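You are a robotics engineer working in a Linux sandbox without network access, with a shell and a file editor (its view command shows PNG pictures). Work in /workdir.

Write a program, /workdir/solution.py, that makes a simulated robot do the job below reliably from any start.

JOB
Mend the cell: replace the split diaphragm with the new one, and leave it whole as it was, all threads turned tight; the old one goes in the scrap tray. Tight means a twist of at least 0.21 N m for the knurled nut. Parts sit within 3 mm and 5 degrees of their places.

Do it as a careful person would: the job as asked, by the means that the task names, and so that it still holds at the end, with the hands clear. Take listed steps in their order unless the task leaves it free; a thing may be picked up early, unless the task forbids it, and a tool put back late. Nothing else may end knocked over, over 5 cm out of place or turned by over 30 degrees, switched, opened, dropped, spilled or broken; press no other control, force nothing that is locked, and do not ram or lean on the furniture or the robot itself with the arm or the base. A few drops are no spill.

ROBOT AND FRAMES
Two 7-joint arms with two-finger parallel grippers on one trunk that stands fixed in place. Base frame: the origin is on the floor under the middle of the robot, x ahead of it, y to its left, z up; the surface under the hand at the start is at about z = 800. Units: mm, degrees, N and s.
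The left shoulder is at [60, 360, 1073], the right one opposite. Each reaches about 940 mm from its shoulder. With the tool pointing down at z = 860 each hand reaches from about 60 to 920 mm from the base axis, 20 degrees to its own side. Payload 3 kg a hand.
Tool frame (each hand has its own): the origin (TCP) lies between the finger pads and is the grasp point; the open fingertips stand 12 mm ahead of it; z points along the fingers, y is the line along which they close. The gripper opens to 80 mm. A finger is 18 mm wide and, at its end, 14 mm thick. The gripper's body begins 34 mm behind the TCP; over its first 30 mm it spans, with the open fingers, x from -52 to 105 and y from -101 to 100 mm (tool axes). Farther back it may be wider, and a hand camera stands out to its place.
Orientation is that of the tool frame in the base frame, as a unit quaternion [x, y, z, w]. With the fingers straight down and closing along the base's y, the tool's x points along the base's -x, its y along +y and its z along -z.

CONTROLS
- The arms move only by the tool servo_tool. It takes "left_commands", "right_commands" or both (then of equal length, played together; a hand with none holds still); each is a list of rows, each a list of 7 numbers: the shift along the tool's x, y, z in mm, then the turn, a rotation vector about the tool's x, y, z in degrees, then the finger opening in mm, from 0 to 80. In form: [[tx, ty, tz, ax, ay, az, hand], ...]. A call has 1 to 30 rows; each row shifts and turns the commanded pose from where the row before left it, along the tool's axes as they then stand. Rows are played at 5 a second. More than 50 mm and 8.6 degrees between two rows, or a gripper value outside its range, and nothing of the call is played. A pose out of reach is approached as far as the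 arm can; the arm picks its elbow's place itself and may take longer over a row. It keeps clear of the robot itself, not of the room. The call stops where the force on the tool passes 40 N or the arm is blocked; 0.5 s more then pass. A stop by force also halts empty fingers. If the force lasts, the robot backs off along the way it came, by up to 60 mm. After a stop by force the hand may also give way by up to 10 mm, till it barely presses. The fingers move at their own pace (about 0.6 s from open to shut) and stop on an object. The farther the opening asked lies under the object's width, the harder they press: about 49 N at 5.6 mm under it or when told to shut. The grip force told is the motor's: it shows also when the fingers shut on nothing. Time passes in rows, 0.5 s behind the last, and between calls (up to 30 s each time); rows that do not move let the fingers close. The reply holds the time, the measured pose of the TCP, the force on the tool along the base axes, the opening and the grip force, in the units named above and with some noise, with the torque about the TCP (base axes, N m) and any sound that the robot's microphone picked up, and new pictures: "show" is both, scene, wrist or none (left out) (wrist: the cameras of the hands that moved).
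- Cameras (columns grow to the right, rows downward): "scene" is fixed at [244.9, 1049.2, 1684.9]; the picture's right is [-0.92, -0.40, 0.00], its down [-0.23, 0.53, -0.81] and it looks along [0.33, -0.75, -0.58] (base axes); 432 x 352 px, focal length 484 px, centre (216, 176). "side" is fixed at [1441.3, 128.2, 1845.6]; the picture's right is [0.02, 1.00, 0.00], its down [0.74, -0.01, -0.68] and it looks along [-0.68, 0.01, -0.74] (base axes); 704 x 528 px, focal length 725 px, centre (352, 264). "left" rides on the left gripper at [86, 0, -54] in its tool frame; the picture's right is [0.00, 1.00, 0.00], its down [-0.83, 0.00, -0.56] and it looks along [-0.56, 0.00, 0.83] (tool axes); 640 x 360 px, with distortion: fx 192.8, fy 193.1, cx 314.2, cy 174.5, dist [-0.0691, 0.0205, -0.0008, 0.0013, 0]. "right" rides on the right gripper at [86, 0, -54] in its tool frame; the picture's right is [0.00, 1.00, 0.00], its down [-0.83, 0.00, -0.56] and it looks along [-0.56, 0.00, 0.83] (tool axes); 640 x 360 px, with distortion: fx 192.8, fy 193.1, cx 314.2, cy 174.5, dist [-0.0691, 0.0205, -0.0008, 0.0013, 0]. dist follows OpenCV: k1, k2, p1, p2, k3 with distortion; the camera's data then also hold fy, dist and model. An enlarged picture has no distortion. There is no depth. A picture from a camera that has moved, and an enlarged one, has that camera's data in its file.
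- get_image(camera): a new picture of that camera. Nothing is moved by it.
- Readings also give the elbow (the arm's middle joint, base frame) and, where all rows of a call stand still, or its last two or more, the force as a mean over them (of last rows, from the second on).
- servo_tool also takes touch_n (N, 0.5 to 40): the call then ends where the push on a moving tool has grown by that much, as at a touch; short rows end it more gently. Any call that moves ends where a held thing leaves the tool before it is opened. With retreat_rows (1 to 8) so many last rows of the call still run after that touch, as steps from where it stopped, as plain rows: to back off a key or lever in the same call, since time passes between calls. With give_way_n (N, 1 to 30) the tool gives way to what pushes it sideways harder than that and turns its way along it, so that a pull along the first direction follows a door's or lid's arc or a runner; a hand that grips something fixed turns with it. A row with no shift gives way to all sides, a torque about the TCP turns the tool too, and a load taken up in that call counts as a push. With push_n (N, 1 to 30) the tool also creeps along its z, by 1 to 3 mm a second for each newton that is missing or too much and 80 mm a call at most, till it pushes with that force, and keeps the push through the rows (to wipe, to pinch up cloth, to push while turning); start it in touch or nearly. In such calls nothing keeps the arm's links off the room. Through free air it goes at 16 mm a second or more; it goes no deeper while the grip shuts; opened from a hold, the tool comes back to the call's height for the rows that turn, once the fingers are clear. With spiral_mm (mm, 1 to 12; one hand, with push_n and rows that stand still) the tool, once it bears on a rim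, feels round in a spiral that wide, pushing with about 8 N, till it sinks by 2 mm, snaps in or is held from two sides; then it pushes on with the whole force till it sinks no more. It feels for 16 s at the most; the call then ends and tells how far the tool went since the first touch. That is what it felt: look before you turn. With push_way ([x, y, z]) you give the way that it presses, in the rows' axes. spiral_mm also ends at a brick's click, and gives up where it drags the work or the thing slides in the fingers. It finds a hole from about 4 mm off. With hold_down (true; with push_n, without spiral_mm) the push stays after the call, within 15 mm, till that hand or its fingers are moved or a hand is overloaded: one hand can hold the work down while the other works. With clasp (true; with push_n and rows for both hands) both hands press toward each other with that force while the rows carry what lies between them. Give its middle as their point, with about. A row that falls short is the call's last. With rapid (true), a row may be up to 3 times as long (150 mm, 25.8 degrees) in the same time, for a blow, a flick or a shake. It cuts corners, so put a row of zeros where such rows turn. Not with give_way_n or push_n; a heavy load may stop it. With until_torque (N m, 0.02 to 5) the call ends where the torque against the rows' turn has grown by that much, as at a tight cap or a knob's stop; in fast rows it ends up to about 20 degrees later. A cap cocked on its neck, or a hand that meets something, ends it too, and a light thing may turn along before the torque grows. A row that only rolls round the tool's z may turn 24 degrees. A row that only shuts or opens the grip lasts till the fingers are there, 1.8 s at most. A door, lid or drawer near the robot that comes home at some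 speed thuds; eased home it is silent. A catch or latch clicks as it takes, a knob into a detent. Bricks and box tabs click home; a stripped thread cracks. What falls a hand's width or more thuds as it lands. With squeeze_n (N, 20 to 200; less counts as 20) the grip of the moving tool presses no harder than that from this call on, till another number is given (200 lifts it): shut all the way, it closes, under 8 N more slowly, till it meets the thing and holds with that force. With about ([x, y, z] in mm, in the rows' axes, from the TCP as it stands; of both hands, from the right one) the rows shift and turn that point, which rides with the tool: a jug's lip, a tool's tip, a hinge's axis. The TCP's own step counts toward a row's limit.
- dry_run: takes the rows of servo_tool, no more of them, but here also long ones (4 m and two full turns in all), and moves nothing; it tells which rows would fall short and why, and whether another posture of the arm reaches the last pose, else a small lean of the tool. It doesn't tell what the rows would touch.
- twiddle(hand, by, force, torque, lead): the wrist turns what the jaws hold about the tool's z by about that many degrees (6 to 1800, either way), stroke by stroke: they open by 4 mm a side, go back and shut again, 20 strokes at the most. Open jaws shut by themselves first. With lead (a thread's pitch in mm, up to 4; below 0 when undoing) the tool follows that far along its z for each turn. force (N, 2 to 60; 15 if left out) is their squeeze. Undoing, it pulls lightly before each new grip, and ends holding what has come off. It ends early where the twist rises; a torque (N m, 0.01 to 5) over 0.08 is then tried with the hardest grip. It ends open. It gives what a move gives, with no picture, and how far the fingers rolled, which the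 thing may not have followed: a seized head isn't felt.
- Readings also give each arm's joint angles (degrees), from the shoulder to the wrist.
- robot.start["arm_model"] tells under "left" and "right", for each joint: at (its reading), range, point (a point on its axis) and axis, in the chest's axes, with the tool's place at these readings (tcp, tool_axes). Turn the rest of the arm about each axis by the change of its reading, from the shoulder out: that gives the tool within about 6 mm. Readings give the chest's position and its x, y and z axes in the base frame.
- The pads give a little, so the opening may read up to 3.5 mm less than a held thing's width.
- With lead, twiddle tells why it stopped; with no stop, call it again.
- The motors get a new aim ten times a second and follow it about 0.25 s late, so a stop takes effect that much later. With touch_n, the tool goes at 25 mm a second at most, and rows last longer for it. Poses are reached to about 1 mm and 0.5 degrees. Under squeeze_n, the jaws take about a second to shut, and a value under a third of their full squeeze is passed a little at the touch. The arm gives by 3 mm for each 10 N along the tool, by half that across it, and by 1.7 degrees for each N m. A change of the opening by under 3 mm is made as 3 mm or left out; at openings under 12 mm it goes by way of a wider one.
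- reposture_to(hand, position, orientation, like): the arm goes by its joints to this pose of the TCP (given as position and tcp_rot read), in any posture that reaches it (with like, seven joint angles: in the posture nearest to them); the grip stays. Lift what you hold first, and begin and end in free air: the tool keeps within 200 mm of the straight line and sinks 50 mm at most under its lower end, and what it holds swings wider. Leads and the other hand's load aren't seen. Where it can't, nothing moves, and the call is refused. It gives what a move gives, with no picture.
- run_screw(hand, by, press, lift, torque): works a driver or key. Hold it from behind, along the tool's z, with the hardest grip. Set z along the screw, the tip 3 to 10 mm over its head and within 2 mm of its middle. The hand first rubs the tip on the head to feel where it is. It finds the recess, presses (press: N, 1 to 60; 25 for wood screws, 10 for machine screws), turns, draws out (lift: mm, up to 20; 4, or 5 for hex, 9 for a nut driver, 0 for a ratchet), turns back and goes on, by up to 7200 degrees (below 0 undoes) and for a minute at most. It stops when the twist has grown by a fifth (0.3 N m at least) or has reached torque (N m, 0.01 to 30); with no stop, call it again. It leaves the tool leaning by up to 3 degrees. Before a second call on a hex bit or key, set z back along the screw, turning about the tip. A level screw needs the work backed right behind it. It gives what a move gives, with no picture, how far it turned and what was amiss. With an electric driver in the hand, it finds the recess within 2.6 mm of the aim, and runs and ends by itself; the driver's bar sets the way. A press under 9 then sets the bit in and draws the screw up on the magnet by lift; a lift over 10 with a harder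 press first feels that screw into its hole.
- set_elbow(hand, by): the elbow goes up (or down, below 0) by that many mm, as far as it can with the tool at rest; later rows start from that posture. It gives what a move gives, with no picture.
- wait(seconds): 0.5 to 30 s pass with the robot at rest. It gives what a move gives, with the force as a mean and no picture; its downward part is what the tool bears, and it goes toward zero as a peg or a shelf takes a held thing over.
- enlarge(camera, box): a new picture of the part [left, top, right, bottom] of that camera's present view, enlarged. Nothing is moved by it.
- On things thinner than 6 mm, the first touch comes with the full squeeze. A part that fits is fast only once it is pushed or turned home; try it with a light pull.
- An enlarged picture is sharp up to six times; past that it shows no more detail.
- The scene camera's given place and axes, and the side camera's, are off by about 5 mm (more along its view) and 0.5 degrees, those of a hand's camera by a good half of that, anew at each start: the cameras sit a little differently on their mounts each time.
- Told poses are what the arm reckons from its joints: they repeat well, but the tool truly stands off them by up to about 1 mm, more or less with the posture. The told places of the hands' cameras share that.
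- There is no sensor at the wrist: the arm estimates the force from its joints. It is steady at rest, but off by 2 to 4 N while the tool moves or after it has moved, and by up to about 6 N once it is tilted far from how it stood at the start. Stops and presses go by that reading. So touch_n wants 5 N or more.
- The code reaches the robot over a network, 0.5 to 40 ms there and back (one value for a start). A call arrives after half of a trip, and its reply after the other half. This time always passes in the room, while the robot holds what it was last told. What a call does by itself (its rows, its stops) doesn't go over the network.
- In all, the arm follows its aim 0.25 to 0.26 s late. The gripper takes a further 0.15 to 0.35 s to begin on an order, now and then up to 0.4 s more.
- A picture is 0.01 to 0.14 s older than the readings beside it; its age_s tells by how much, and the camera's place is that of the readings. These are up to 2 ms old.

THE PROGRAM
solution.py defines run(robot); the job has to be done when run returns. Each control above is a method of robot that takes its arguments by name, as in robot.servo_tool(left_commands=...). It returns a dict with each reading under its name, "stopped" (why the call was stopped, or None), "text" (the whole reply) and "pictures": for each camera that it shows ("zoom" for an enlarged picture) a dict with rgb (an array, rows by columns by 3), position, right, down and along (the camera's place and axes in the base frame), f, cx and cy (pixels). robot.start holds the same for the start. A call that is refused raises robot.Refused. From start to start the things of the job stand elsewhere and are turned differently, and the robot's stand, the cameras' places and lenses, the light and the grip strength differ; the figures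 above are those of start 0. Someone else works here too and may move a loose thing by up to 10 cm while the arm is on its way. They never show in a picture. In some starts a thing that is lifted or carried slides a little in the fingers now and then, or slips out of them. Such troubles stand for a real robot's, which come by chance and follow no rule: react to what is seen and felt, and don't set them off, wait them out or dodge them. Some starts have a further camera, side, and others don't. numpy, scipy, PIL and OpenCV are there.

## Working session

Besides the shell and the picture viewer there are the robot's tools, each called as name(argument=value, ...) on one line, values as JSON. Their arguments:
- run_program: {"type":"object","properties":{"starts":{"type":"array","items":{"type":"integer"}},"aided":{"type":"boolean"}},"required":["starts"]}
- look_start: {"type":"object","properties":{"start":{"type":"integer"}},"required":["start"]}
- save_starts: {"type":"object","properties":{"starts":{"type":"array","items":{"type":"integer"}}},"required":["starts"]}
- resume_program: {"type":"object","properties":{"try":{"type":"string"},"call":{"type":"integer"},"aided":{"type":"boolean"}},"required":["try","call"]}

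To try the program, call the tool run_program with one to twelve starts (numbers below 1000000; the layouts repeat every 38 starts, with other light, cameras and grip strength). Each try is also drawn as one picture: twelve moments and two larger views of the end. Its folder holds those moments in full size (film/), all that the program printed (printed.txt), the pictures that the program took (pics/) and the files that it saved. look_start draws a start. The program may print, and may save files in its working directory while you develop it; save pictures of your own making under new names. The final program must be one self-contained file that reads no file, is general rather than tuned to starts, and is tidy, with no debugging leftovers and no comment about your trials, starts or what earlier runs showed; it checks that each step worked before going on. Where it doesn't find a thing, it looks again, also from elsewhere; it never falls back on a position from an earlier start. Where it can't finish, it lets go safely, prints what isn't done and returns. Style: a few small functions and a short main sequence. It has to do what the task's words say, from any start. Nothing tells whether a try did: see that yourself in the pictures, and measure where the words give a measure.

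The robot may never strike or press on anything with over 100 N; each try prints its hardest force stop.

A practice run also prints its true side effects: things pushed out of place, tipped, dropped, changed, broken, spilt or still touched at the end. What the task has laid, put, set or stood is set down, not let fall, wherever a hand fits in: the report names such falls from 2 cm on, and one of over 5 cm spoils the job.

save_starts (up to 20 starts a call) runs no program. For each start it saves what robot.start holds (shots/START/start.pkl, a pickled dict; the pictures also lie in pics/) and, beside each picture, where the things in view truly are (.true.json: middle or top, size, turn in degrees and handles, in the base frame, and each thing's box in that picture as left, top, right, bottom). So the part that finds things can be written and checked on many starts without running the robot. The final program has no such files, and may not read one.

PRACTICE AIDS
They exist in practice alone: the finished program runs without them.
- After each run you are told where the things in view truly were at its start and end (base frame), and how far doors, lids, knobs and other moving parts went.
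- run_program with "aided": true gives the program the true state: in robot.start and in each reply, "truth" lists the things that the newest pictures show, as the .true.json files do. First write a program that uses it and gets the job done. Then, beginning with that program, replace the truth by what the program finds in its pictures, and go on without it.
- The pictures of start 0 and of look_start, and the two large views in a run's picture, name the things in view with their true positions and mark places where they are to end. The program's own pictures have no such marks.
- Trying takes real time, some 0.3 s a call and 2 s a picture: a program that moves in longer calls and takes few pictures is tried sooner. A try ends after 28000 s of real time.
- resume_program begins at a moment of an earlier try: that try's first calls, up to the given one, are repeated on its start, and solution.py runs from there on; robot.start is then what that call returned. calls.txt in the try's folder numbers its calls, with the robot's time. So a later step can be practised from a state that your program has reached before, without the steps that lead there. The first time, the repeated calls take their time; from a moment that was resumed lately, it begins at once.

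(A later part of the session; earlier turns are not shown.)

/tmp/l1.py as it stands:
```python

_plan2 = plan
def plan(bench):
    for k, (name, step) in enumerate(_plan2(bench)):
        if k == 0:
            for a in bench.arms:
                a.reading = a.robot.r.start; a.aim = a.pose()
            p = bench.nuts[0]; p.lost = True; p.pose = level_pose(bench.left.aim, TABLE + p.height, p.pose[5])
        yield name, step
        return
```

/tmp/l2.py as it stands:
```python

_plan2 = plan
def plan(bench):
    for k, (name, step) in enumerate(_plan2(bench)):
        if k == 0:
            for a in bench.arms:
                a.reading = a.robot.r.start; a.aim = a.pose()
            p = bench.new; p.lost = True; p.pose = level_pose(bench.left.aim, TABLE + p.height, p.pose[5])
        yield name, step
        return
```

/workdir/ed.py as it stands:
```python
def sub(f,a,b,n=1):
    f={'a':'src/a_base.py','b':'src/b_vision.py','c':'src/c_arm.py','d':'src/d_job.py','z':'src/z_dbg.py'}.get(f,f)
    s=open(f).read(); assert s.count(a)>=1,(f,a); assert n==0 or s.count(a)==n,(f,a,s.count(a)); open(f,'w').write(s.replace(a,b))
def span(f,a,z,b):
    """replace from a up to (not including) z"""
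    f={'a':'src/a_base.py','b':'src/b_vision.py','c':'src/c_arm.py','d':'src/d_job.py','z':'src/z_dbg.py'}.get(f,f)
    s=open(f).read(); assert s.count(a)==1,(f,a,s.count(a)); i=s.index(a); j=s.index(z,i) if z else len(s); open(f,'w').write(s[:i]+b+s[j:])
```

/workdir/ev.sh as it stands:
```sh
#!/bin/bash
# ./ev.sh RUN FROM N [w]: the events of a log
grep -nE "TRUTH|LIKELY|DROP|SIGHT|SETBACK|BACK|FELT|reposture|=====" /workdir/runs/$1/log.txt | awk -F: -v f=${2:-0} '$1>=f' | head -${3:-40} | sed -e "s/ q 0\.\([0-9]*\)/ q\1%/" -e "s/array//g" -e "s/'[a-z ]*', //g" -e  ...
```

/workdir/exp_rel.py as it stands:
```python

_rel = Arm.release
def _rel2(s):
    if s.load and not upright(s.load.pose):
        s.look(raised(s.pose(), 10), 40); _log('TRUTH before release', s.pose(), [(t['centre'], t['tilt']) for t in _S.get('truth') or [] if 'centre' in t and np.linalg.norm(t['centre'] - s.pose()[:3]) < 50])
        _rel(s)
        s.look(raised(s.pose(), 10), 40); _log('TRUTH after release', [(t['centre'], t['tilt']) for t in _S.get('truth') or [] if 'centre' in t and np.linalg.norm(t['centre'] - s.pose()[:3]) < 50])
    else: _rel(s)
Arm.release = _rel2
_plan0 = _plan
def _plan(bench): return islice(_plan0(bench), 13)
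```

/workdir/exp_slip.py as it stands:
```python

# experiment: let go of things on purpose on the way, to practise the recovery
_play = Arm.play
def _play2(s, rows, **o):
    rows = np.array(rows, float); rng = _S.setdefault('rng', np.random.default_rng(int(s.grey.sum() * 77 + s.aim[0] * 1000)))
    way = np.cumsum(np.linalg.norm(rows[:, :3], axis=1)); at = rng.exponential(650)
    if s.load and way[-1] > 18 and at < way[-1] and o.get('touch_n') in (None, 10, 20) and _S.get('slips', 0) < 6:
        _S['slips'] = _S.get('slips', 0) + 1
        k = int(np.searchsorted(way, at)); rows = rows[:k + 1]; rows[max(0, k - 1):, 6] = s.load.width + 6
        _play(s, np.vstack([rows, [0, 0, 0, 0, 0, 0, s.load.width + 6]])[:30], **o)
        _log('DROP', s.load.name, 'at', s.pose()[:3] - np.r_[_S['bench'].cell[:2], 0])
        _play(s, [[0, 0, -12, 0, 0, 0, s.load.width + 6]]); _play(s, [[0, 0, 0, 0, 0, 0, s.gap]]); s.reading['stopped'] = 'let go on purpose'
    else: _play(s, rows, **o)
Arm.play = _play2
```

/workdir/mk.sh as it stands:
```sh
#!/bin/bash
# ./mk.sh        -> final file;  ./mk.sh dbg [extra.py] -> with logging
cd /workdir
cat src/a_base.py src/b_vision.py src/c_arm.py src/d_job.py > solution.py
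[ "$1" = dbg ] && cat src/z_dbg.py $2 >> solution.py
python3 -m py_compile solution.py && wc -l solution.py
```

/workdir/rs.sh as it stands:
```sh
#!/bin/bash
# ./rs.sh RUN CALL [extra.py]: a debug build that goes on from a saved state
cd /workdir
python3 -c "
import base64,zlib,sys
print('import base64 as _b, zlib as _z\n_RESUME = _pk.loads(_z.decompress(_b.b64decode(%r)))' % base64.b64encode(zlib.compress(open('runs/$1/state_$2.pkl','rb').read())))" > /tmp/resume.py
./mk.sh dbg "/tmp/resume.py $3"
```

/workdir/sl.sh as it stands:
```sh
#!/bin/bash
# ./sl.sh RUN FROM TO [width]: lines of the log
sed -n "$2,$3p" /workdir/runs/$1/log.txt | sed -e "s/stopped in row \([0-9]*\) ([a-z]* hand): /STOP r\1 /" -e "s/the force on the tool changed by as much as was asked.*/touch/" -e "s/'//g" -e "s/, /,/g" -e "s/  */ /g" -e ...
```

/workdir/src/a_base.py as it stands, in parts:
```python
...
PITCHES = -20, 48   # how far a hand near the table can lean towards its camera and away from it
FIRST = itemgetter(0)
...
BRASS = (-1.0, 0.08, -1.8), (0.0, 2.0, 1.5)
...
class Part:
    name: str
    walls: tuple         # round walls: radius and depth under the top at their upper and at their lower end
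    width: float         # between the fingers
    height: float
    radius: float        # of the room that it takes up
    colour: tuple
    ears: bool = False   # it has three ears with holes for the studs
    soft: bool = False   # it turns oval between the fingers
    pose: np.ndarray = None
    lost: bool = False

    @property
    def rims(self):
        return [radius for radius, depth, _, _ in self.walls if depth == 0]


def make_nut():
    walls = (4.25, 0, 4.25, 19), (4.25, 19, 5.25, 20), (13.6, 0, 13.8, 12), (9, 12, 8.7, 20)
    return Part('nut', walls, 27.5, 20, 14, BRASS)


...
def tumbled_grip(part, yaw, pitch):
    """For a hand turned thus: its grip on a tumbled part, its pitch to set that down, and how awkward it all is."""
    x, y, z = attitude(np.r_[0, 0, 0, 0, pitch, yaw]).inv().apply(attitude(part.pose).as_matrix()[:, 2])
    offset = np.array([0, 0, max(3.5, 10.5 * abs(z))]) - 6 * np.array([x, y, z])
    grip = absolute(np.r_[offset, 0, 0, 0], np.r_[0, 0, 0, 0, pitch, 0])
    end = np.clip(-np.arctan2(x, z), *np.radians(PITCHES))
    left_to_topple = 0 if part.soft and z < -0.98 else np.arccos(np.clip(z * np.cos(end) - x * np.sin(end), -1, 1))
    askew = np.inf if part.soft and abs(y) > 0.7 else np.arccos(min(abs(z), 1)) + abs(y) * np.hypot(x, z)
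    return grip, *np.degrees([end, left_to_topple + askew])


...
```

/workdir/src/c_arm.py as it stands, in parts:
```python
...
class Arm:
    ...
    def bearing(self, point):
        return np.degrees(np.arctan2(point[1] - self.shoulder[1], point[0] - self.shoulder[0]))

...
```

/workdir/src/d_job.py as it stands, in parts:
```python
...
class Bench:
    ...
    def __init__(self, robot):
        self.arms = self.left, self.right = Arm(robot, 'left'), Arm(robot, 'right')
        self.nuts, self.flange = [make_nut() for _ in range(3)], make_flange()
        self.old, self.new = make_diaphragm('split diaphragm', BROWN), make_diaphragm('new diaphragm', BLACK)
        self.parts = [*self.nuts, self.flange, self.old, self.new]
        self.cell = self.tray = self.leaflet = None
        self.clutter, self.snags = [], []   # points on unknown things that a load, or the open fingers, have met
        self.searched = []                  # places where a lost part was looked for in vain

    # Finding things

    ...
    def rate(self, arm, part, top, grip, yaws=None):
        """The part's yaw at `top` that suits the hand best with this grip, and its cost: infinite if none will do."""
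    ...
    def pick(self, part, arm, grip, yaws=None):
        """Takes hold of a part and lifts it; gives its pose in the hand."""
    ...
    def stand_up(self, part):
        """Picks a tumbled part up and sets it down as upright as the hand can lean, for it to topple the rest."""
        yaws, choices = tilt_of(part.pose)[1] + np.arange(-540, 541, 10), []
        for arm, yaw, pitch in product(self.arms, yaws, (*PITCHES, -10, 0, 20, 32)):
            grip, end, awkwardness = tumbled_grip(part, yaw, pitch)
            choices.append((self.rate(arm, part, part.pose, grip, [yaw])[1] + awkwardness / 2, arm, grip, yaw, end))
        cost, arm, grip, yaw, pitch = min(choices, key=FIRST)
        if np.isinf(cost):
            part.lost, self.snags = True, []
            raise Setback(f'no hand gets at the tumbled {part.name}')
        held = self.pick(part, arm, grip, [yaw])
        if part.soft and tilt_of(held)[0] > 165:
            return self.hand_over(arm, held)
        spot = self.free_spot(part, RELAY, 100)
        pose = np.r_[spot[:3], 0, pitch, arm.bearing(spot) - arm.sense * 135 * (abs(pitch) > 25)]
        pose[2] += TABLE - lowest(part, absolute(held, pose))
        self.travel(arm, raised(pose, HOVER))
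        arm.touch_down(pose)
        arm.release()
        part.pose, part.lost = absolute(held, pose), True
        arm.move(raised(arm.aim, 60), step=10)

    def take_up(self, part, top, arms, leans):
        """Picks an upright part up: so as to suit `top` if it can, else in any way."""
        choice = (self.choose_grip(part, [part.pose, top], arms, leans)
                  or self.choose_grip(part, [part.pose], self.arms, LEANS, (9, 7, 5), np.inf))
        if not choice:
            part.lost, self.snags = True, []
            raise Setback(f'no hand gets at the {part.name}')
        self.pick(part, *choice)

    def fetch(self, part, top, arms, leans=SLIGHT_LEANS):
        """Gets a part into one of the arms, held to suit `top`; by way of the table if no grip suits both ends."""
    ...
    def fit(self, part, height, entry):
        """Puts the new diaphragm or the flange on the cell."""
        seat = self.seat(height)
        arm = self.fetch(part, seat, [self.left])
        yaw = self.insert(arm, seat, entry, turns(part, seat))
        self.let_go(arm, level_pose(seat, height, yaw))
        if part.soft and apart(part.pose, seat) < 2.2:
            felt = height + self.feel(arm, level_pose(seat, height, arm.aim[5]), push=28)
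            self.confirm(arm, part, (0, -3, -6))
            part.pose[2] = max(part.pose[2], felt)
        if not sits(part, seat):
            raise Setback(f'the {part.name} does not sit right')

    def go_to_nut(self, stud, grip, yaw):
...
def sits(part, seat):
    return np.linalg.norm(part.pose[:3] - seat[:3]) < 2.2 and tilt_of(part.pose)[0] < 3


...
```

```bash
cd /workdir && ./sl.sh 044_start3812 1 45 230
```

```text
 0.0 ===== screw a nut on call 249
 575.2 #250 l 1 {} p [563.3,-206.1,1101.3] F [-0.5,1.0,0.2] o 79.9 0.0 j [47,46,3,45,-2,89,49] 
 575.9 #251 r 1 {} p [380.2,-505.1,1129.5] F [1.2,-0.5,-1.9] o 79.9 0.1 j [-6,-39,-16,145,-10,73,-15] 
 577.7 #252 r 6 {} p [379.6,-504.1,1130.6] F [-0.4,-2.0,-0.7] o 79.9 0.2 j [-6,-39,-15,145,-10,74,-15] 
 580.0 #253 l 9 {} p [442.6,-177.6,1101.1] F [0.4,-0.5,0.4] o 79.9 0.1 j [50,19,5,88,-2,73,56] 
 580.0 TRUTH [(knurled n,[673.0,-210.0,813.0],90),(knurled n,[592.0,286.0,810.0],0),(knurled n,[572.0,216.0,810.0],0)]
 580.0 LIKELY #254 nut [array([ 666.62,-209.6 , 810. ]),array([573.62,214.9 ,810. ]),array([632.12, -4.1 ,810. ])]
 587.3 #255 l 30 {} p [638.4,-182.5,938.9] F [0.2,-0.3,1.0] o 79.9 0.1 j [42,58,2,48,-1,74,45] 
 589.9 #257 l 10 {rapid: True} p [637.0,-182.7,941.3] F [-0.4,0.7,0.5] o 79.9 0.2 j [37,59,14,47,-12,75,-41] 
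 589.9 SIGHT #258 nut 2 near [ 666.62 -209.6 816. ] -> OK mid [ 672.94 -210.05 813.11] tilt [ 90. -177.] yaw 183 q78% e13 rival 90 8.3 [(knurled n,[673.0,-210.0,813.0],90)]
 609.2 #259 l 30 {} p [416.0,394.4,1131.9] F [0.5,0.0,0.0] o 79.9 0.1 j [2,-37,-6,144,-4,73,-17] 
 610.9 #260 l 6 {} p [377.6,503.0,1132.0] F [0.4,-0.4,0.0] o 79.9 0.1 j [-8,-39,-13,145,-9,74,-16] 
 615.9 #261 r 22 {} p [680.6,-209.6,878.5] F [-1.6,0.7,-0.3] o 79.9 0.0 j [11,50,2,68,3,93,8] 
 617.2 #262 r 1 {} p [680.6,-209.6,878.7] F [-1.6,0.4,-0.3] o 42.2 0.0 j [11,50,2,68,3,93,8] 
 617.2 SIGHT #263 nut 1 near [ 682.92 -209.46 813.19] -> OK mid [ 673.61 -209.9 812.17] tilt [ 90. -177.] yaw 183 q69% e8 [(knurled n,[673.0,-210.0,813.0],90)]
 620.1 #264 r 11 {touch_n: 8} p [679.7,-209.4,830.1] F [-1.0,-0.9,1.7] o 42.2 0.0 j [11,54,2,69,3,89,8] 
 621.2 #265 r 3 {touch_n: 8} p [679.9,-209.5,822.9] F [0.6,-0.1,0.6] o 42.2 0.1 j [11,55,2,69,3,88,8] 
 622.1 #266 r 2 {touch_n: 8} p [679.9,-209.5,818.2] F [0.0,1.6,0.7] o 42.2 0.1 j [11,55,2,69,3,88,8] 
 623.2 #267 r 1 {squeeze_n: 45} p [679.8,-209.5,818.1] F [0.2,1.6,0.9] o 27.4 35.9 j [11,55,2,69,3,88,8] 
 625.6 #268 r 9 {touch_n: 20} p [679.8,-210.3,853.0] F [-0.9,-0.4,-2.3] o 27.4 36.1 j [11,52,2,69,3,91,8] 
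 629.5 #269 r 16 {} p [660.1,-209.6,857.0] F [-1.0,0.6,-1.3] o 27.4 36.5 j [12,26,2,126,-3,8,2] 
 631.5 #270 r 7 {touch_n: 6} p [660.3,-209.4,830.3] F [0.1,1.0,-1.0] o 27.4 35.9 j [12,30,1,125,-3,6,2] 
 633.4 #271 r 8 {touch_n: 6} p [660.3,-209.6,821.7] F [-0.1,2.0,0.7] o 27.4 36.3 j [13,31,1,125,-3,5,2] STOP r7 touch
 633.4 TRUTH before release [ 660.3 -209.6 821.1 0.16 -19.74 13.85] [([660.0,-209.0,813.0],38)]
 635.0 #273 r 1 {} p [660.3,-209.6,821.7] F [0.2,1.9,0.8] o 36.3 0.0 j [13,31,1,125,-3,5,2] 
 635.0 TRUTH after release [([671.0,-206.0,813.0],90)]
 637.2 #275 r 8 {} p [659.5,-209.3,881.6] F [-2.1,0.1,-1.7] o 36.3 0.1 j [12,22,2,126,-3,11,2] 
 637.9 #276 l 1 {} p [377.6,503.0,1132.0] F [0.6,-0.3,-0.1] o 79.9 0.1 j [-8,-39,-13,145,-9,74,-16] 
 639.2 #277 r 1 {} p [660.0,-209.7,881.5] F [-1.2,-0.8,-1.0] o 79.9 0.1 j [12,22,2,126,-2,11,2] 
 644.1 #278 r 22 {} p [379.3,-504.8,1129.9] F [-1.2,1.6,-2.0] o 79.9 0.0 j [-8,-39,-14,145,-9,73,-16] 
 649.5 #279 l 24 {} p [562.5,-205.8,1100.7] F [0.8,0.1,0.5] o 79.9 0.0 j [36,47,26,46,-19,90,55] 
 649.5 TRUTH [(knurled n,[671.0,-206.0,813.0],90),(knurled n,[592.0,286.0,810.0],0),(knurled n,[572.0,216.0,810.0],0)]
 649.5 LIKELY #280 nut [array([ 665.12,-205.1 , 810. ]),array([573.62,216.4 ,810. ]),array([563.12,187.9 ,810. ])]
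 651.1 #281 set_elbow l p [562.5,-205.7,1101.2] F [0.7,0.3,0.6] j [36,47,26,46,-19,89,54]
 656.4 #282 l 24 {} p [639.1,-180.8,940.3] F [-0.4,0.4,0.6] o 79.9 0.0 j [33,60,21,46,-19,76,51] 
 657.6 #284 set_elbow l p [639.2,-180.4,941.1] F [0.0,0.9,-0.3] j [40,58,6,47,-5,75,47]
 660.2 #285 l 10 {rapid: True} p [638.3,-181.1,940.5] F [0.1,0.5,-0.3] o 79.9 0.1 j [35,60,18,46,-16,76,-40] 
 660.2 SIGHT #286 nut 2 near [ 665.12 -205.1 816. ] -> OK mid [ 671.64 -206.21 812.85] tilt [ 90. -166.] yaw -166 q80% e14 rival 88 6.9 [(knurled n,[671.0,-206.0,813.0],90)]
 680.2 #287 l 30 {} p [429.0,359.3,1127.2] F [0.6,0.2,1.0] o 79.9 0.1 j [1,-34,-1,143,0,71,-19] 
 682.2 #288 l 7 {} p [378.8,503.3,1126.6] F [0.4,-0.7,-0.3] o 79.9 0.1 j [-12,-39,-11,146,-7,72,-18] 
 687.2 #289 r 22 {} p [678.3,-203.8,878.3] F [-0.6,0.3,-1.7] o 79.9 0.1 j [12,50,4,68,-3,93,1] 
 688.3 #290 r 1 {} p [678.4,-203.8,878.6] F [-0.4,1.0,-1.9] o 42.2 0.0 j [12,50,4,68,-3,93,1] 
 688.3 SIGHT #291 nut 1 near [ 681.35 -203.81 812.91] -> OK mid [ 672.06 -205.86 812.83] tilt [ 90. -166.] yaw -166 q73% e8 [(knurled n,[671.0,-206.0,813.0],90)]
 691.2 #292 r 11 {touch_n: 8} p [678.2,-203.5,831.0] F [-1.3,-0.2,-0.9] o 42.2 0.1 j [12,54,4,69,-3,89,1] 
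 692.3 #293 r 3 {touch_n: 8} p [678.7,-204.6,822.3] F [-2.5,-0.4,-0.5] o 42.2 0.0 j [12,55,4,68,-3,88,1] 
```

```bash
cd /workdir && cat > /tmp/e.py <<'E'
from ed import *
sub('a', """    pose: np.ndarray = None
""", """    perch: float = 0     # a tilt at which it can rest on two of its edges
    pose: np.ndarray = None
""")
sub('a', "return Part('nut', walls, 27.5, 20, 14, BRASS)", "return Part('nut', walls, 27.5, 20, 14, BRASS, perch=58)")
span('a', "    end = np.clip(-np.arctan2(x, z)", "    left_to_topple", """    righted, perch = -np.arctan2(x, z), np.radians(part.perch)
    end = np.clip(righted, *np.radians(PITCHES))
    if perch / 2 < abs(end - righted) < perch:   # from there it would topple over its perch
        end = righted + np.copysign(perch, end - righted)
""")
sub('d', """        self.searched = []                  # places where a lost part was looked for in vain
""", """        self.searched = []                  # places where a lost part was looked for in vain
        self.tried = []                     # the pitches of the hand that have not yet set a tumbled part upright
""")
sub('d', """            choices.append((self.rate(arm, part, part.pose, grip, [yaw])[1] + awkwardness / 2, arm, grip, yaw, end))
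        cost, arm, grip, yaw, pitch = min(choices, key=FIRST)
""", """            cost = self.rate(arm, part, part.pose, grip, [yaw])[1] + awkwardness / 2 + 4 * self.tried.count(pitch) ** 2
            choices.append((cost, arm, grip, yaw, pitch, end))
        cost, arm, grip, yaw, pitch, end = min(choices, key=FIRST)
        self.tried.append(pitch)
""")
sub('d', "pose = np.r_[spot[:3], 0, pitch, arm.bearing(spot) - arm.sense * 135 * (abs(pitch) > 25)]", "pose = np.r_[spot[:3], 0, end, arm.bearing(spot) - arm.sense * 135 * (abs(end) > 25)]")
sub('d', """        self.pick(part, *choice)
""", """        self.pick(part, *choice)
        self.tried.clear()
""")
sub('d', """        if not sits(part, seat):
""", """        if not sits(part, seat):
            part.lost = part.soft   # one view does not tell how a cocked diaphragm lies
""")
E
PYTHONPATH=. python3 /tmp/e.py; grep -n "def tumbled_grip" -A14 src/a_base.py; grep "=====" runs/043_start3812/log.txt | tail -3; ./rs.sh 043_start3812 249 "exp_rel.py /tmp/l1.py"
```

```text
240:def tumbled_grip(part, yaw, pitch):
241-    """For a hand turned thus: its grip on a tumbled part, its pitch to set that down, and how awkward it all is."""
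242-    x, y, z = attitude(np.r_[0, 0, 0, 0, pitch, yaw]).inv().apply(attitude(part.pose).as_matrix()[:, 2])
243-    offset = np.array([0, 0, max(3.5, 10.5 * abs(z))]) - 6 * np.array([x, y, z])
244-    grip = absolute(np.r_[offset, 0, 0, 0], np.r_[0, 0, 0, 0, pitch, 0])
245-    righted, perch = -np.arctan2(x, z), np.radians(part.perch)
246-    end = np.clip(righted, *np.radians(PITCHES))
247-    if perch / 2 < abs(end - righted) < perch:   # from there it would topple over its perch
248-        end = righted + np.copysign(perch, end - righted)
249-    left_to_topple = 0 if part.soft and z < -0.98 else np.arccos(np.clip(z * np.cos(end) - x * np.sin(end), -1, 1))
250-    askew = np.inf if part.soft and abs(y) > 0.7 else np.arccos(min(abs(z), 1)) + abs(y) * np.hypot(x, z)
251-    return grip, *np.degrees([end, left_to_topple + askew])
252-
253-
254-def turns(part, top):
 439.1 ===== fit the new diaphragm call 210
 470.6 ===== fit the flange call 232
 499.0 ===== screw a nut on call 249
1451 solution.py
```

resume_program(try="042_start3812", call=294, aided=true)

```text
start 3812: the program ran to its end; ended at 835 s after 117 calls; force stops 0; side effects: none; picture: runs/045_start3812/film.png
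truly, at the start (base frame, mm): new diaphragm middle [667.0, -98.0, 805.0], turned 60.0 degrees; clamp flange middle [645.0, 67.0, 869.0], turned -87.0 degrees; knurled nut middle [686.0, 69.0, 876.0], turned -87.0 degrees; knurled nut middle [607.0, 18.0, 876.0], turned -87.0 degrees; knurled nut middle [603.0, 112.0, 876.0], turned -87.0 degrees; split diaphragm middle [632.0, 66.0, 852.0], turned -87.0 degrees; scrap tray top [506.0, -115.0, 803.0], turned 64.0 degrees; scrap tray middle [506.0, -115.0, 815.0], turned 64.0 degrees; leaflet middle [832.0, 136.0, 933.0], turned -87.0 degrees
truly, at the end (base frame, mm): new diaphragm middle [632.0, 67.0, 852.0], turned 86.0 degrees; clamp flange middle [645.0, 66.0, 869.0], turned -87.0 degrees; knurled nut middle [686.0, 69.0, 876.0], turned 17.0 degrees; knurled nut middle [592.0, 286.0, 810.0], turned -104.0 degrees; knurled nut middle [572.0, 216.0, 810.0], turned -134.0 degrees; split diaphragm middle [507.0, -114.0, 809.0], turned -119.0 degrees; scrap tray top [506.0, -115.0, 803.0], turned 64.0 degrees; retest tray middle [590.0, -581.0, 817.0], turned -89.0 degrees
truly, parts that move: lab balance tare button slides from 0 (shut) to 2 (open) mm: -0 at the start, -0 to -0 on the way, -0 at the end
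The cell is mended.
```

```bash
cd /workdir && grep "release" runs/045_start3812/log.txt; n=$(grep "===== fit the new" runs/043_start3812/log.txt | head -1 | awk '{print $NF}'); ./rs.sh 043_start3812 $n "exp_rel.py /tmp/l2.py"
```

```text
 634.1 TRUTH before release [ 660.1  -210.1   818.9     0.31   48.19  149.14] [([662.0, -210.0, 812.0], 22)]
 635.3 TRUTH after release [([657.0, -207.0, 810.0], 0)]
1451 solution.py
```

resume_program(try="042_start3812", call=222, aided=true)

```text
start 3812: the program ran to its end; ended at 619 s after 80 calls; force stops 0; side effects: none; picture: runs/046_start3812/film.png
truly, at the start (base frame, mm): new diaphragm middle [667.0, -98.0, 805.0], turned 60.0 degrees; clamp flange middle [645.0, 67.0, 869.0], turned -87.0 degrees; knurled nut middle [686.0, 69.0, 876.0], turned -87.0 degrees; knurled nut middle [607.0, 18.0, 876.0], turned -87.0 degrees; knurled nut middle [603.0, 112.0, 876.0], turned -87.0 degrees; split diaphragm middle [632.0, 66.0, 852.0], turned -87.0 degrees; scrap tray top [506.0, -115.0, 803.0], turned 64.0 degrees; scrap tray middle [506.0, -115.0, 815.0], turned 64.0 degrees; leaflet middle [832.0, 136.0, 933.0], turned -87.0 degrees
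truly, at the end (base frame, mm): new diaphragm middle [632.0, 67.0, 852.0], turned 1.0 degrees; clamp flange middle [626.0, 386.0, 810.0], turned -88.0 degrees; knurled nut middle [723.0, 366.0, 812.0], turned -160.0 degrees; knurled nut middle [592.0, 286.0, 810.0], turned -104.0 degrees; knurled nut middle [572.0, 216.0, 810.0], turned -134.0 degrees; split diaphragm middle [507.0, -114.0, 809.0], turned -119.0 degrees; scrap tray top [506.0, -115.0, 803.0], turned 64.0 degrees; retest tray middle [590.0, -581.0, 817.0], turned -89.0 degrees
truly, parts that move: lab balance tare button slides from 0 (shut) to 2 (open) mm: -0 at the start, -0 to -0 on the way, -0 at the end
The cell is mended.
```

```bash
cd /workdir && ./ev.sh 046_start3812 0 30 190
```

```text
1: 0 ===== fit the new diaphragm call 210
6: 459 TRUTH [[629,65,856],11,[507,-114,809],0]
7: 459 LIKELY #215 new diaphragm [[624,64,860],[621,33,860],[651,51,860]]
10: 465 SIGHT #219 new diaphragm 2 near [624 64 862] -> OK mid [628 65 856] tilt [12 33] yaw 302 q93% e11 rival 149 7 [[629,65,856],11]
15: 486 SIGHT #224 new diaphragm 1 near [627 64 861] -> OK mid [628 64 856] tilt [11 27] yaw 302 q85% e7 [[629,65,856],11]
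24: 504 TRUTH before release [669 -220 818 0 0 12] [[668,-220,808],6]
26: 505 TRUTH after release [[668,-219,805],0]
32: 519 TRUTH [[668,-219,805],0,[507,-114,809],0]
33: 519 LIKELY #241 new diaphragm [[665,-218,805],[774,-98,805],[624,54,860]]
38: 530 SIGHT #247 new diaphragm 2 near [665 -218 807] -> OK mid [668 -219 805] tilt [1 144] yaw 132 q97% e12 rival 177 9 [[668,-219,805],0]
45: 555 SIGHT #254 new diaphragm 1 near [668 -219 811] -> OK mid [668 -218 805] tilt [1 165] yaw 132 q97% e8 [[668,-219,805],0]
52: 568 SIGHT #261 new diaphragm 1 near [470 40 846] -> OK mid [469 40 840] tilt [1 175] yaw 51 q95% e8 [[469,40,841],0]
57: 575 SIGHT #266 new diaphragm 1 near [470 40 811] -> OK mid [470 38 806] tilt [1 -121] yaw 51 q93% e8 [[470,38,805],0]
61: 587 SIGHT #270 new diaphragm 1 near [470 38 811] -> OK mid [470 38 805] tilt [1 155] yaw 51 q91% e7 [[470,38,805],0]
68: 599 SIGHT #277 new diaphragm 1 near [632 66 893] -> OK mid [631 65 886] tilt [1 -173] yaw -57 q90% e7 [[631,67,887],0]
74: 605 SIGHT #283 new diaphragm 1 near [632 66 858] -> OK mid [631 66 852] tilt [1 119] yaw -57 q83% e7 [[632,67,852],0]
80: 613 FELT [632 66 858] 0 [631 66 857 0 0 -57]
81: 613 SIGHT #289 new diaphragm 1 near [631 66 857] -> OK mid [632 66 852] tilt [1 116] yaw -57 q85% e7 [[632,67,852],0]
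```

```bash
cd /workdir; cp -r src old/src_047; ./mk.sh dbg exp_slip.py
```

```text
1442 solution.py
```

run_program(starts=[2281,2283,2285,2288,2290,2292,2294,2297,2301,2307,2311,2315], aided=true)

```text
start 2281: the program ran to its end; ended at 1237 s after 684 calls; force stops 0; side effects: none; picture: runs/047_start2281/film.png
truly, at the start (base frame, mm): new diaphragm middle [594.0, -94.0, 805.0], turned 33.0 degrees; clamp flange middle [661.0, 33.0, 869.0], turned -92.0 degrees; knurled nut middle [702.0, 32.0, 876.0], turned -92.0 degrees; knurled nut middle [619.0, -12.0, 876.0], turned -92.0 degrees; knurled nut middle [623.0, 82.0, 876.0], turned -92.0 degrees; split diaphragm middle [648.0, 34.0, 852.0], turned -92.0 degrees; scrap tray top [614.0, -295.0, 803.0], turned -92.0 degrees; scrap tray middle [614.0, -295.0, 815.0], turned -92.0 degrees; leaflet middle [927.0, 103.0, 933.0], turned -96.0 degrees
truly, at the end (base frame, mm): new diaphragm middle [648.0, 34.0, 852.0], turned 110.0 degrees; clamp flange middle [661.0, 33.0, 869.0], turned -92.0 degrees; knurled nut middle [702.0, 32.0, 876.0], turned -79.0 degrees; knurled nut middle [619.0, -12.0, 876.0], turned -67.0 degrees; knurled nut middle [623.0, 82.0, 876.0], turned -63.0 degrees; split diaphragm middle [614.0, -296.0, 809.0], turned -33.0 degrees; scrap tray top [614.0, -295.0, 803.0], turned -92.0 degrees; retest tray middle [550.0, -608.0, 817.0], turned -94.0 degrees
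truly, parts that move: lab balance tare button slides from 0 (shut) to 2 (open) mm: -0 at the start, -0 to -0 on the way, -0 at the end
A try to scrap the split diaphragm failed: the split diaphragm slipped out of the fingers.
A try to scrap the split diaphragm failed: the split diaphragm is not where it was expected.
A try to scrap the split diaphragm failed: the split diaphragm slipped out of the fingers.
A try to scrap the split diaphragm failed: the split diaphragm slipped out of the fingers.
A try to scrap the split diaphragm failed: the split diaphragm slipped out of the fingers.
A try to scrap the split diaphragm failed: the split diaphragm slipped out of the fingers.
A try to scrap the split diaphragm failed: the split diaphragm slipped out of the fingers.
A nut is tight: it withstood 0.48 N m.
A nut is tight: it withstood 0.57 N m.
A nut is tight: it withstood 0.48 N m.
The cell is mended.

start 2283: the program ran to its end; ended at 2050 s after 1015 calls; force stops 0; side effects: none; picture: runs/047_start2283/film.png
truly, at the start (base frame, mm): new diaphragm middle [616.0, -128.0, 805.0], turned 7.0 degrees; clamp flange middle [669.0, 28.0, 869.0], turned -93.0 degrees; knurled nut middle [709.0, 26.0, 876.0], turned -93.0 degrees; knurled nut middle [626.0, -16.0, 876.0], turned -93.0 degrees; knurled nut middle [631.0, 77.0, 876.0], turned -93.0 degrees; split diaphragm middle [655.0, 29.0, 852.0], turned -93.0 degrees; scrap tray top [616.0, -299.0, 803.0], turned -93.0 degrees; scrap tray middle [616.0, -299.0, 815.0], turned -93.0 degrees; leaflet middle [916.0, 30.0, 933.0], turned -101.0 degrees
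truly, at the end (base frame, mm): new diaphragm middle [655.0, 29.0, 852.0], turned -3.0 degrees; clamp flange middle [668.0, 29.0, 869.0], turned -94.0 degrees; knurled nut middle [709.0, 26.0, 876.0], turned -82.0 degrees; knurled nut middle [626.0, -16.0, 876.0], turned -73.0 degrees; knurled nut middle [631.0, 77.0, 876.0], turned -79.0 degrees; split diaphragm middle [616.0, -301.0, 809.0], turned -102.0 degrees; scrap tray top [616.0, -299.0, 803.0], turned -93.0 degrees; retest tray middle [547.0, -611.0, 817.0], turned -95.0 degrees
truly, parts that move: lab balance tare button slides from 0 (shut) to 2 (open) mm: -0 at the start, -0 to -0 on the way, -0 at the end
A try to lay the nut aside failed: the nut slipped out of the fingers.
A try to fit the flange failed: the fingers missed the flange.
A try to screw a nut on failed: the nut slipped out of the fingers.
A try to screw a nut on failed: the nut slipped out of the fingers.
A try to screw a nut on failed: the nut slipped out of the fingers.
A try to screw a nut on failed: the nut slipped out of the fingers.
A try to screw a nut on failed: the nut slipped out of the fingers.
A try to screw a nut on failed: no grip on the nut suits its place.
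A try to screw a nut on failed: something is in the way of the nut.
A try to screw a nut on failed: something is in the way of the nut.
A nut is tight: it withstood 0.42 N m.
A nut is tight: it withstood 0.40 N m.
A nut is tight: it withstood 0.40 N m.
The cell is mended.

start 2285: the program ran to its end; ended at 1290 s after 434 calls; force stops 0; side effects: none; picture: runs/047_start2285/film.png
truly, at the start (base frame, mm): new diaphragm middle [581.0, -31.0, 805.0], turned 121.0 degrees; clamp flange middle [730.0, 36.0, 869.0], turned -94.0 degrees; knurled nut middle [771.0, 34.0, 876.0], turned -94.0 degrees; knurled nut middle [687.0, -8.0, 876.0], turned -94.0 degrees; knurled nut middle [693.0, 86.0, 876.0], turned -94.0 degrees; split diaphragm middle [717.0, 37.0, 852.0], turned -94.0 degrees; scrap tray top [675.0, -291.0, 803.0], turned -94.0 degrees; scrap tray middle [675.0, -291.0, 815.0], turned -94.0 degrees
truly, at the end (base frame, mm): new diaphragm middle [581.0, -31.0, 805.0], turned 121.0 degrees; clamp flange middle [730.0, 36.0, 869.0], turned -94.0 degrees; knurled nut middle [1060.0, 392.0, 812.0], turned 79.0 degrees; knurled nut middle [687.0, -8.0, 876.0], turned -94.0 degrees; knurled nut middle [693.0, 86.0, 876.0], turned -94.0 degrees; split diaphragm middle [717.0, 37.0, 852.0], turned -94.0 degrees; scrap tray top [675.0, -291.0, 803.0], turned -94.0 degrees; retest tray middle [604.0, -602.0, 817.0], turned -96.0 degrees
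truly, parts that move: lab balance tare button slides from 0 (shut) to 2 (open) mm: -0 at the start, -0 to -0 on the way, -0 at the end; lab balance side door slides from 0 (shut) to 108 (open) mm: 0 at the start, 0 to 0 on the way, 0 at the end
A try to lay the nut aside failed: the nut slipped out of the fingers.
A try to lay the nut aside failed: the nut is nowhere to be seen.
A try to lay the nut aside failed: the nut is nowhere to be seen.
A try to lay the nut aside failed: the nut is nowhere to be seen.
A try to lay the nut aside failed: the nut is nowhere to be seen.
A try to lay the nut aside failed: the nut is nowhere to be seen.
A try to lay the nut aside failed: the nut is nowhere to be seen.
A try to lay the nut aside failed: the nut is nowhere to be seen.
A try to lay the nut aside failed: the nut is nowhere to be seen.
A try to lay the nut aside failed: the nut is nowhere to be seen.
Not done: lay the nut aside, and all steps after it.

start 2288: the program ran to its end; ended at 1210 s after 655 calls; force stops 0; side effects: none; picture: runs/047_start2288/film.png
truly, at the start (base frame, mm): new diaphragm middle [760.0, 81.0, 805.0], turned 66.0 degrees; clamp flange middle [655.0, 111.0, 869.0], turned -90.0 degrees; knurled nut middle [695.0, 111.0, 876.0], turned -90.0 degrees; knurled nut middle [614.0, 64.0, 876.0], turned -90.0 degrees; knurled nut middle [615.0, 158.0, 876.0], turned -90.0 degrees; split diaphragm middle [641.0, 111.0, 852.0], turned -90.0 degrees; scrap tray top [620.0, -219.0, 803.0], turned -90.0 degrees; scrap tray middle [620.0, -219.0, 815.0], turned -90.0 degrees; retest tray middle [569.0, -534.0, 817.0], turned -92.0 degrees; leaflet middle [926.0, 10.0, 933.0], turned -90.0 degrees
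truly, at the end (base frame, mm): new diaphragm middle [641.0, 110.0, 852.0], turned 72.0 degrees; clamp flange middle [655.0, 110.0, 869.0], turned -90.0 degrees; knurled nut middle [695.0, 111.0, 876.0], turned -34.0 degrees; knurled nut middle [614.0, 64.0, 876.0], turned 20.0 degrees; knurled nut middle [615.0, 158.0, 876.0], turned -59.0 degrees; split diaphragm middle [619.0, -219.0, 809.0], turned -91.0 degrees; scrap tray top [620.0, -219.0, 803.0], turned -90.0 degrees; retest tray middle [569.0, -534.0, 817.0], turned -92.0 degrees
truly, parts that move: lab balance tare button slides from 0 (shut) to 2 (open) mm: -0 at the start, -0 to -0 on the way, -0 at the end
A try to lay the nut aside failed: the nut slipped out of the fingers.
A try to lay the nut aside failed: the nut slipped out of the fingers.
A try to lift the flange off failed: the flange slipped out of the fingers.
A try to lift the flange off failed: the flange slipped out of the fingers.
A try to lift the flange off failed: the flange slipped out of the fingers.
A try to fit the new diaphragm failed: the new diaphragm slipped out of the fingers.
A try to fit the new diaphragm failed: the new diaphragm slipped out of the fingers.
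A nut is tight: it withstood 0.44 N m.
A nut is tight: it withstood 0.43 N m.
A nut is tight: it withstood 0.42 N m.
The cell is mended.

start 2290: the program ran to its end; ended at 1228 s after 650 calls; force stops 0; side effects: none; picture: runs/047_start2290/film.png
truly, at the start (base frame, mm): new diaphragm middle [767.0, -14.0, 805.0], turned -69.0 degrees; clamp flange middle [663.0, 67.0, 869.0], turned -87.0 degrees; knurled nut middle [704.0, 69.0, 876.0], turned -87.0 degrees; knurled nut middle [625.0, 18.0, 876.0], turned -87.0 degrees; knurled nut middle [621.0, 112.0, 876.0], turned -87.0 degrees; split diaphragm middle [650.0, 66.0, 852.0], turned -87.0 degrees; scrap tray top [645.0, -264.0, 803.0], turned -87.0 degrees; scrap tray middle [645.0, -264.0, 815.0], turned -87.0 degrees
truly, at the end (base frame, mm): new diaphragm middle [651.0, 66.0, 852.0], turned 138.0 degrees; clamp flange middle [664.0, 66.0, 869.0], turned -87.0 degrees; knurled nut middle [704.0, 69.0, 876.0], turned -76.0 degrees; knurled nut middle [625.0, 18.0, 876.0], turned 32.0 degrees; knurled nut middle [621.0, 112.0, 876.0], turned -61.0 degrees; split diaphragm middle [645.0, -267.0, 809.0], turned -96.0 degrees; scrap tray top [646.0, -265.0, 803.0], turned -87.0 degrees; retest tray middle [610.0, -581.0, 817.0], turned -89.0 degrees
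truly, parts that move: lab balance tare button slides from 0 (shut) to 2 (open) mm: -0 at the start, -0 to -0 on the way, -0 at the end
A try to lay the nut aside failed: something lies where the nut was to go.
A try to fit the new diaphragm failed: the new diaphragm slipped out of the fingers.
A try to fit the new diaphragm failed: the new diaphragm slipped out of the fingers.
A try to screw a nut on failed: the nut is not where it was expected.
A try to screw a nut on failed: the nut slipped out of the fingers.
A try to screw a nut on failed: the nut slipped out of the fingers.
A try to screw a nut on failed: the nut slipped out of the fingers.
A nut is tight: it withstood 0.36 N m.
A nut is tight: it withstood 0.38 N m.
A nut is tight: it withstood 0.42 N m.
The cell is mended.

start 2292: the program ran to its end; ended at 1402 s after 726 calls; force stops 0; side effects: none; picture: runs/047_start2292/film.png
truly, at the start (base frame, mm): new diaphragm middle [667.0, -98.0, 805.0], turned 60.0 degrees; clamp flange middle [645.0, 67.0, 869.0], turned -87.0 degrees; knurled nut middle [686.0, 69.0, 876.0], turned -87.0 degrees; knurled nut middle [607.0, 18.0, 876.0], turned -87.0 degrees; knurled nut middle [603.0, 112.0, 876.0], turned -87.0 degrees; split diaphragm middle [632.0, 66.0, 852.0], turned -87.0 degrees; scrap tray top [506.0, -115.0, 803.0], turned 64.0 degrees; scrap tray middle [506.0, -115.0, 815.0], turned 64.0 degrees; leaflet middle [832.0, 136.0, 933.0], turned -87.0 degrees; retest tray middle [590.0, -581.0, 817.0], turned -89.0 degrees
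truly, at the end (base frame, mm): new diaphragm middle [632.0, 66.0, 852.0], turned 69.0 degrees; clamp flange middle [645.0, 67.0, 869.0], turned -88.0 degrees; knurled nut middle [686.0, 69.0, 876.0], turned -71.0 degrees; knurled nut middle [607.0, 18.0, 876.0], turned -2.0 degrees; knurled nut middle [603.0, 112.0, 876.0], turned -64.0 degrees; split diaphragm middle [505.0, -116.0, 809.0], turned -119.0 degrees; scrap tray top [507.0, -115.0, 803.0], turned 64.0 degrees; retest tray middle [590.0, -581.0, 817.0], turned -89.0 degrees
truly, parts that move: lab balance tare button slides from 0 (shut) to 2 (open) mm: -0 at the start, -0 to -0 on the way, -0 at the end
A try to lay the nut aside failed: the nut slipped out of the fingers.
A try to fit the new diaphragm failed: the new diaphragm slipped out of the fingers.
A try to fit the new diaphragm failed: the new diaphragm slipped out of the fingers.
A try to fit the new diaphragm failed: the new diaphragm slipped out of the fingers.
A try to screw a nut on failed: the nut slipped out of the fingers.
A try to screw a nut on failed: the nut slipped out of the fingers.
A nut is tight: it withstood 0.41 N m.
A nut is tight: it withstood 0.41 N m.
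A nut is tight: it withstood 0.43 N m.
The cell is mended.

start 2294: the program ran to its end; ended at 1106 s after 619 calls; force stops 0; side effects: none; picture: runs/047_start2294/film.png
truly, at the start (base frame, mm): new diaphragm middle [512.0, -9.0, 805.0], turned -49.0 degrees; clamp flange middle [663.0, 251.0, 869.0], turned -85.0 degrees; knurled nut middle [704.0, 254.0, 876.0], turned -85.0 degrees; knurled nut middle [627.0, 200.0, 876.0], turned -85.0 degrees; knurled nut middle [619.0, 294.0, 876.0], turned -85.0 degrees; split diaphragm middle [650.0, 249.0, 852.0], turned -85.0 degrees; scrap tray top [723.0, 47.0, 803.0], turned -6.0 degrees; scrap tray middle [723.0, 47.0, 815.0], turned -6.0 degrees; retest tray middle [637.0, -399.0, 817.0], turned -87.0 degrees
truly, at the end (base frame, mm): new diaphragm middle [650.0, 249.0, 852.0], turned -63.0 degrees; clamp flange middle [663.0, 250.0, 869.0], turned -85.0 degrees; knurled nut middle [704.0, 254.0, 876.0], turned 22.0 degrees; knurled nut middle [627.0, 200.0, 876.0], turned -78.0 degrees; knurled nut middle [619.0, 294.0, 876.0], turned -58.0 degrees; split diaphragm middle [724.0, 48.0, 809.0], turned -135.0 degrees; scrap tray top [723.0, 47.0, 803.0], turned -6.0 degrees; retest tray middle [637.0, -399.0, 817.0], turned -87.0 degrees
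A try to lay the nut aside failed: the nut slipped out of the fingers.
A try to fit the new diaphragm failed: the new diaphragm does not come free.
A try to fit the flange failed: the flange slipped out of the fingers.
A try to fit the flange failed: the flange slipped out of the fingers.
A try to screw a nut on failed: the nut slipped out of the fingers.
A try to screw a nut on failed: the nut slipped out of the fingers.
A try to screw a nut on failed: the nut slipped out of the fingers.
A nut is tight: it withstood 0.45 N m.
A nut is tight: it withstood 0.39 N m.
A nut is tight: it withstood 0.43 N m.
The cell is mended.

start 2297: the program ran to its end; ended at 946 s after 548 calls; force stops 0; side effects: none; picture: runs/047_start2297/film.png
truly, at the start (base frame, mm): new diaphragm middle [792.0, 136.0, 805.0], turned 148.0 degrees; clamp flange middle [780.0, 270.0, 869.0], turned -85.0 degrees; knurled nut middle [820.0, 274.0, 876.0], turned -85.0 degrees; knurled nut middle [744.0, 220.0, 876.0], turned -85.0 degrees; knurled nut middle [736.0, 313.0, 876.0], turned -85.0 degrees; split diaphragm middle [766.0, 269.0, 852.0], turned -85.0 degrees; scrap tray top [668.0, -7.0, 803.0], turned 10.0 degrees; scrap tray middle [668.0, -7.0, 815.0], turned 10.0 degrees
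truly, at the end (base frame, mm): new diaphragm middle [767.0, 269.0, 852.0], turned 117.0 degrees; clamp flange middle [780.0, 270.0, 869.0], turned -85.0 degrees; knurled nut middle [820.0, 274.0, 876.0], turned -64.0 degrees; knurled nut middle [744.0, 220.0, 876.0], turned -63.0 degrees; knurled nut middle [736.0, 313.0, 876.0], turned -48.0 degrees; split diaphragm middle [668.0, -7.0, 809.0], turned -115.0 degrees; scrap tray top [668.0, -7.0, 803.0], turned 10.0 degrees
A try to lift the flange off failed: the flange slipped out of the fingers.
A try to fit the new diaphragm failed: the new diaphragm is not where it was expected.
A nut is tight: it withstood 0.50 N m.
A nut is tight: it withstood 0.50 N m.
A nut is tight: it withstood 0.44 N m.
The cell is mended.

start 2301: the program ran to its end; ended at 1516 s after 784 calls; force stops 0; side effects: none; picture: runs/047_start2301/film.png
truly, at the start (base frame, mm): new diaphragm middle [490.0, 70.0, 805.0], turned 50.0 degrees; clamp flange middle [687.0, 75.0, 869.0], turned -90.0 degrees; knurled nut middle [727.0, 75.0, 876.0], turned -90.0 degrees; knurled nut middle [646.0, 28.0, 876.0], turned -90.0 degrees; knurled nut middle [647.0, 122.0, 876.0], turned -90.0 degrees; split diaphragm middle [673.0, 75.0, 852.0], turned -90.0 degrees; scrap tray top [698.0, -143.0, 803.0], turned -118.0 degrees; scrap tray middle [698.0, -143.0, 815.0], turned -118.0 degrees; leaflet middle [955.0, 177.0, 933.0], turned -94.0 degrees
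truly, at the end (base frame, mm): new diaphragm middle [674.0, 75.0, 852.0], turned 22.0 degrees; clamp flange middle [687.0, 75.0, 869.0], turned -90.0 degrees; knurled nut middle [647.0, 122.0, 876.0], turned -136.0 degrees; knurled nut middle [646.0, 28.0, 876.0], turned -70.0 degrees; knurled nut middle [727.0, 75.0, 876.0], turned -109.0 degrees; split diaphragm middle [700.0, -143.0, 809.0], turned -124.0 degrees; scrap tray top [699.0, -143.0, 803.0], turned -118.0 degrees; retest tray middle [601.0, -570.0, 817.0], turned -92.0 degrees
A try to fit the flange failed: the flange slipped out of the fingers.
A try to screw a nut on failed: the nut slipped out of the fingers.
A try to screw a nut on failed: the nut slipped out of the fingers.
A try to screw a nut on failed: the nut is not where it was expected.
A try to screw a nut on failed: the nut slipped out of the fingers.
A try to screw a nut on failed: the nut slipped out of the fingers.
A try to screw a nut on failed: the nut slipped out of the fingers.
A nut is tight: it withstood 0.44 N m.
A nut is tight: it withstood 0.40 N m.
A nut is tight: it withstood 0.47 N m.
The cell is mended.

start 2307: the program ran to its end; ended at 1280 s after 661 calls; force stops 0; side effects: none; picture: runs/047_start2307/film.png
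truly, at the start (base frame, mm): new diaphragm middle [820.0, -61.0, 805.0], turned 1.0 degrees; clamp flange middle [746.0, 68.0, 869.0], turned -88.0 degrees; knurled nut middle [787.0, 70.0, 876.0], turned -88.0 degrees; knurled nut middle [708.0, 20.0, 876.0], turned -88.0 degrees; knurled nut middle [704.0, 113.0, 876.0], turned -88.0 degrees; split diaphragm middle [733.0, 67.0, 852.0], turned -88.0 degrees; scrap tray top [726.0, -263.0, 803.0], turned -88.0 degrees; scrap tray middle [726.0, -263.0, 815.0], turned -88.0 degrees
truly, at the end (base frame, mm): new diaphragm middle [733.0, 68.0, 852.0], turned 43.0 degrees; clamp flange middle [747.0, 68.0, 869.0], turned -88.0 degrees; knurled nut middle [787.0, 70.0, 876.0], turned -142.0 degrees; knurled nut middle [708.0, 20.0, 876.0], turned -53.0 degrees; knurled nut middle [704.0, 113.0, 876.0], turned -7.0 degrees; split diaphragm middle [727.0, -263.0, 809.0], turned -94.0 degrees; scrap tray top [726.0, -263.0, 803.0], turned -88.0 degrees
truly, parts that move: lab balance tare button slides from 0 (shut) to 2 (open) mm: -0 at the start, -0 to -0 on the way, -0 at the end
A try to lay the nut aside failed: the nut slipped out of the fingers.
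A try to fit the new diaphragm failed: the new diaphragm slipped out of the fingers.
A try to fit the new diaphragm failed: the new diaphragm slipped out of the fingers.
A try to screw a nut on failed: the nut slipped out of the fingers.
A try to screw a nut on failed: the nut slipped out of the fingers.
A nut is tight: it withstood 0.44 N m.
A nut is tight: it withstood 0.44 N m.
A nut is tight: it withstood 0.52 N m.
The cell is mended.

start 2311: the program ran to its end; ended at 1000 s after 572 calls; force stops 0; side effects: none; picture: runs/047_start2311/film.png
truly, at the start (base frame, mm): new diaphragm middle [681.0, -168.0, 805.0], turned 151.0 degrees; clamp flange middle [640.0, -22.0, 869.0], turned -95.0 degrees; knurled nut middle [680.0, -26.0, 876.0], turned -95.0 degrees; knurled nut middle [596.0, -65.0, 876.0], turned -95.0 degrees; knurled nut middle [604.0, 28.0, 876.0], turned -95.0 degrees; split diaphragm middle [627.0, -21.0, 852.0], turned -95.0 degrees; scrap tray top [525.0, -289.0, 803.0], turned -90.0 degrees; scrap tray middle [525.0, -289.0, 815.0], turned -90.0 degrees
truly, at the end (base frame, mm): new diaphragm middle [626.0, -20.0, 852.0], turned 109.0 degrees; clamp flange middle [640.0, -23.0, 869.0], turned -95.0 degrees; knurled nut middle [680.0, -26.0, 876.0], turned -80.0 degrees; knurled nut middle [596.0, -65.0, 876.0], turned -68.0 degrees; knurled nut middle [604.0, 28.0, 876.0], turned -161.0 degrees; split diaphragm middle [524.0, -289.0, 809.0], turned -93.0 degrees; scrap tray top [525.0, -289.0, 803.0], turned -90.0 degrees; retest tray middle [501.0, -657.0, 817.0], turned -97.0 degrees; scrap tray middle [525.0, -289.0, 815.0], turned -90.0 degrees
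A try to undo a nut failed: the nut slipped out of the fingers.
A try to screw a nut on failed: the nut slipped out of the fingers.
A nut is tight: it withstood 0.47 N m.
A nut is tight: it withstood 0.43 N m.
A nut is tight: it withstood 0.44 N m.
The cell is mended.

start 2315: the program ran to its end; ended at 1143 s after 635 calls; force stops 0; side effects: none; picture: runs/047_start2315/film.png
truly, at the start (base frame, mm): new diaphragm middle [660.0, 34.0, 805.0], turned -101.0 degrees; clamp flange middle [681.0, 163.0, 869.0], turned -93.0 degrees; knurled nut middle [722.0, 161.0, 876.0], turned -93.0 degrees; knurled nut middle [639.0, 119.0, 876.0], turned -93.0 degrees; knurled nut middle [644.0, 212.0, 876.0], turned -93.0 degrees; split diaphragm middle [668.0, 164.0, 852.0], turned -93.0 degrees; scrap tray top [541.0, -75.0, 803.0], turned 101.0 degrees; scrap tray middle [541.0, -75.0, 815.0], turned 101.0 degrees
truly, at the end (base frame, mm): new diaphragm middle [668.0, 163.0, 852.0], turned -164.0 degrees; clamp flange middle [681.0, 163.0, 869.0], turned -93.0 degrees; knurled nut middle [722.0, 161.0, 876.0], turned -71.0 degrees; knurled nut middle [639.0, 119.0, 876.0], turned -74.0 degrees; knurled nut middle [644.0, 212.0, 876.0], turned -85.0 degrees; split diaphragm middle [541.0, -75.0, 809.0], turned -129.0 degrees; scrap tray top [541.0, -75.0, 803.0], turned 101.0 degrees; retest tray middle [566.0, -477.0, 817.0], turned -95.0 degrees
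A try to undo a nut failed: the nut slipped out of the fingers.
A try to fit the flange failed: the flange slipped out of the fingers.
A try to fit the flange failed: the flange slipped out of the fingers.
A try to fit the flange failed: the flange is not where it was expected.
A try to fit the flange failed: the flange slipped out of the fingers.
A try to screw a nut on failed: the nut slipped out of the fingers.
A nut is tight: it withstood 0.51 N m.
A nut is tight: it withstood 0.40 N m.
A nut is tight: it withstood 0.40 N m.
The cell is mended.
```

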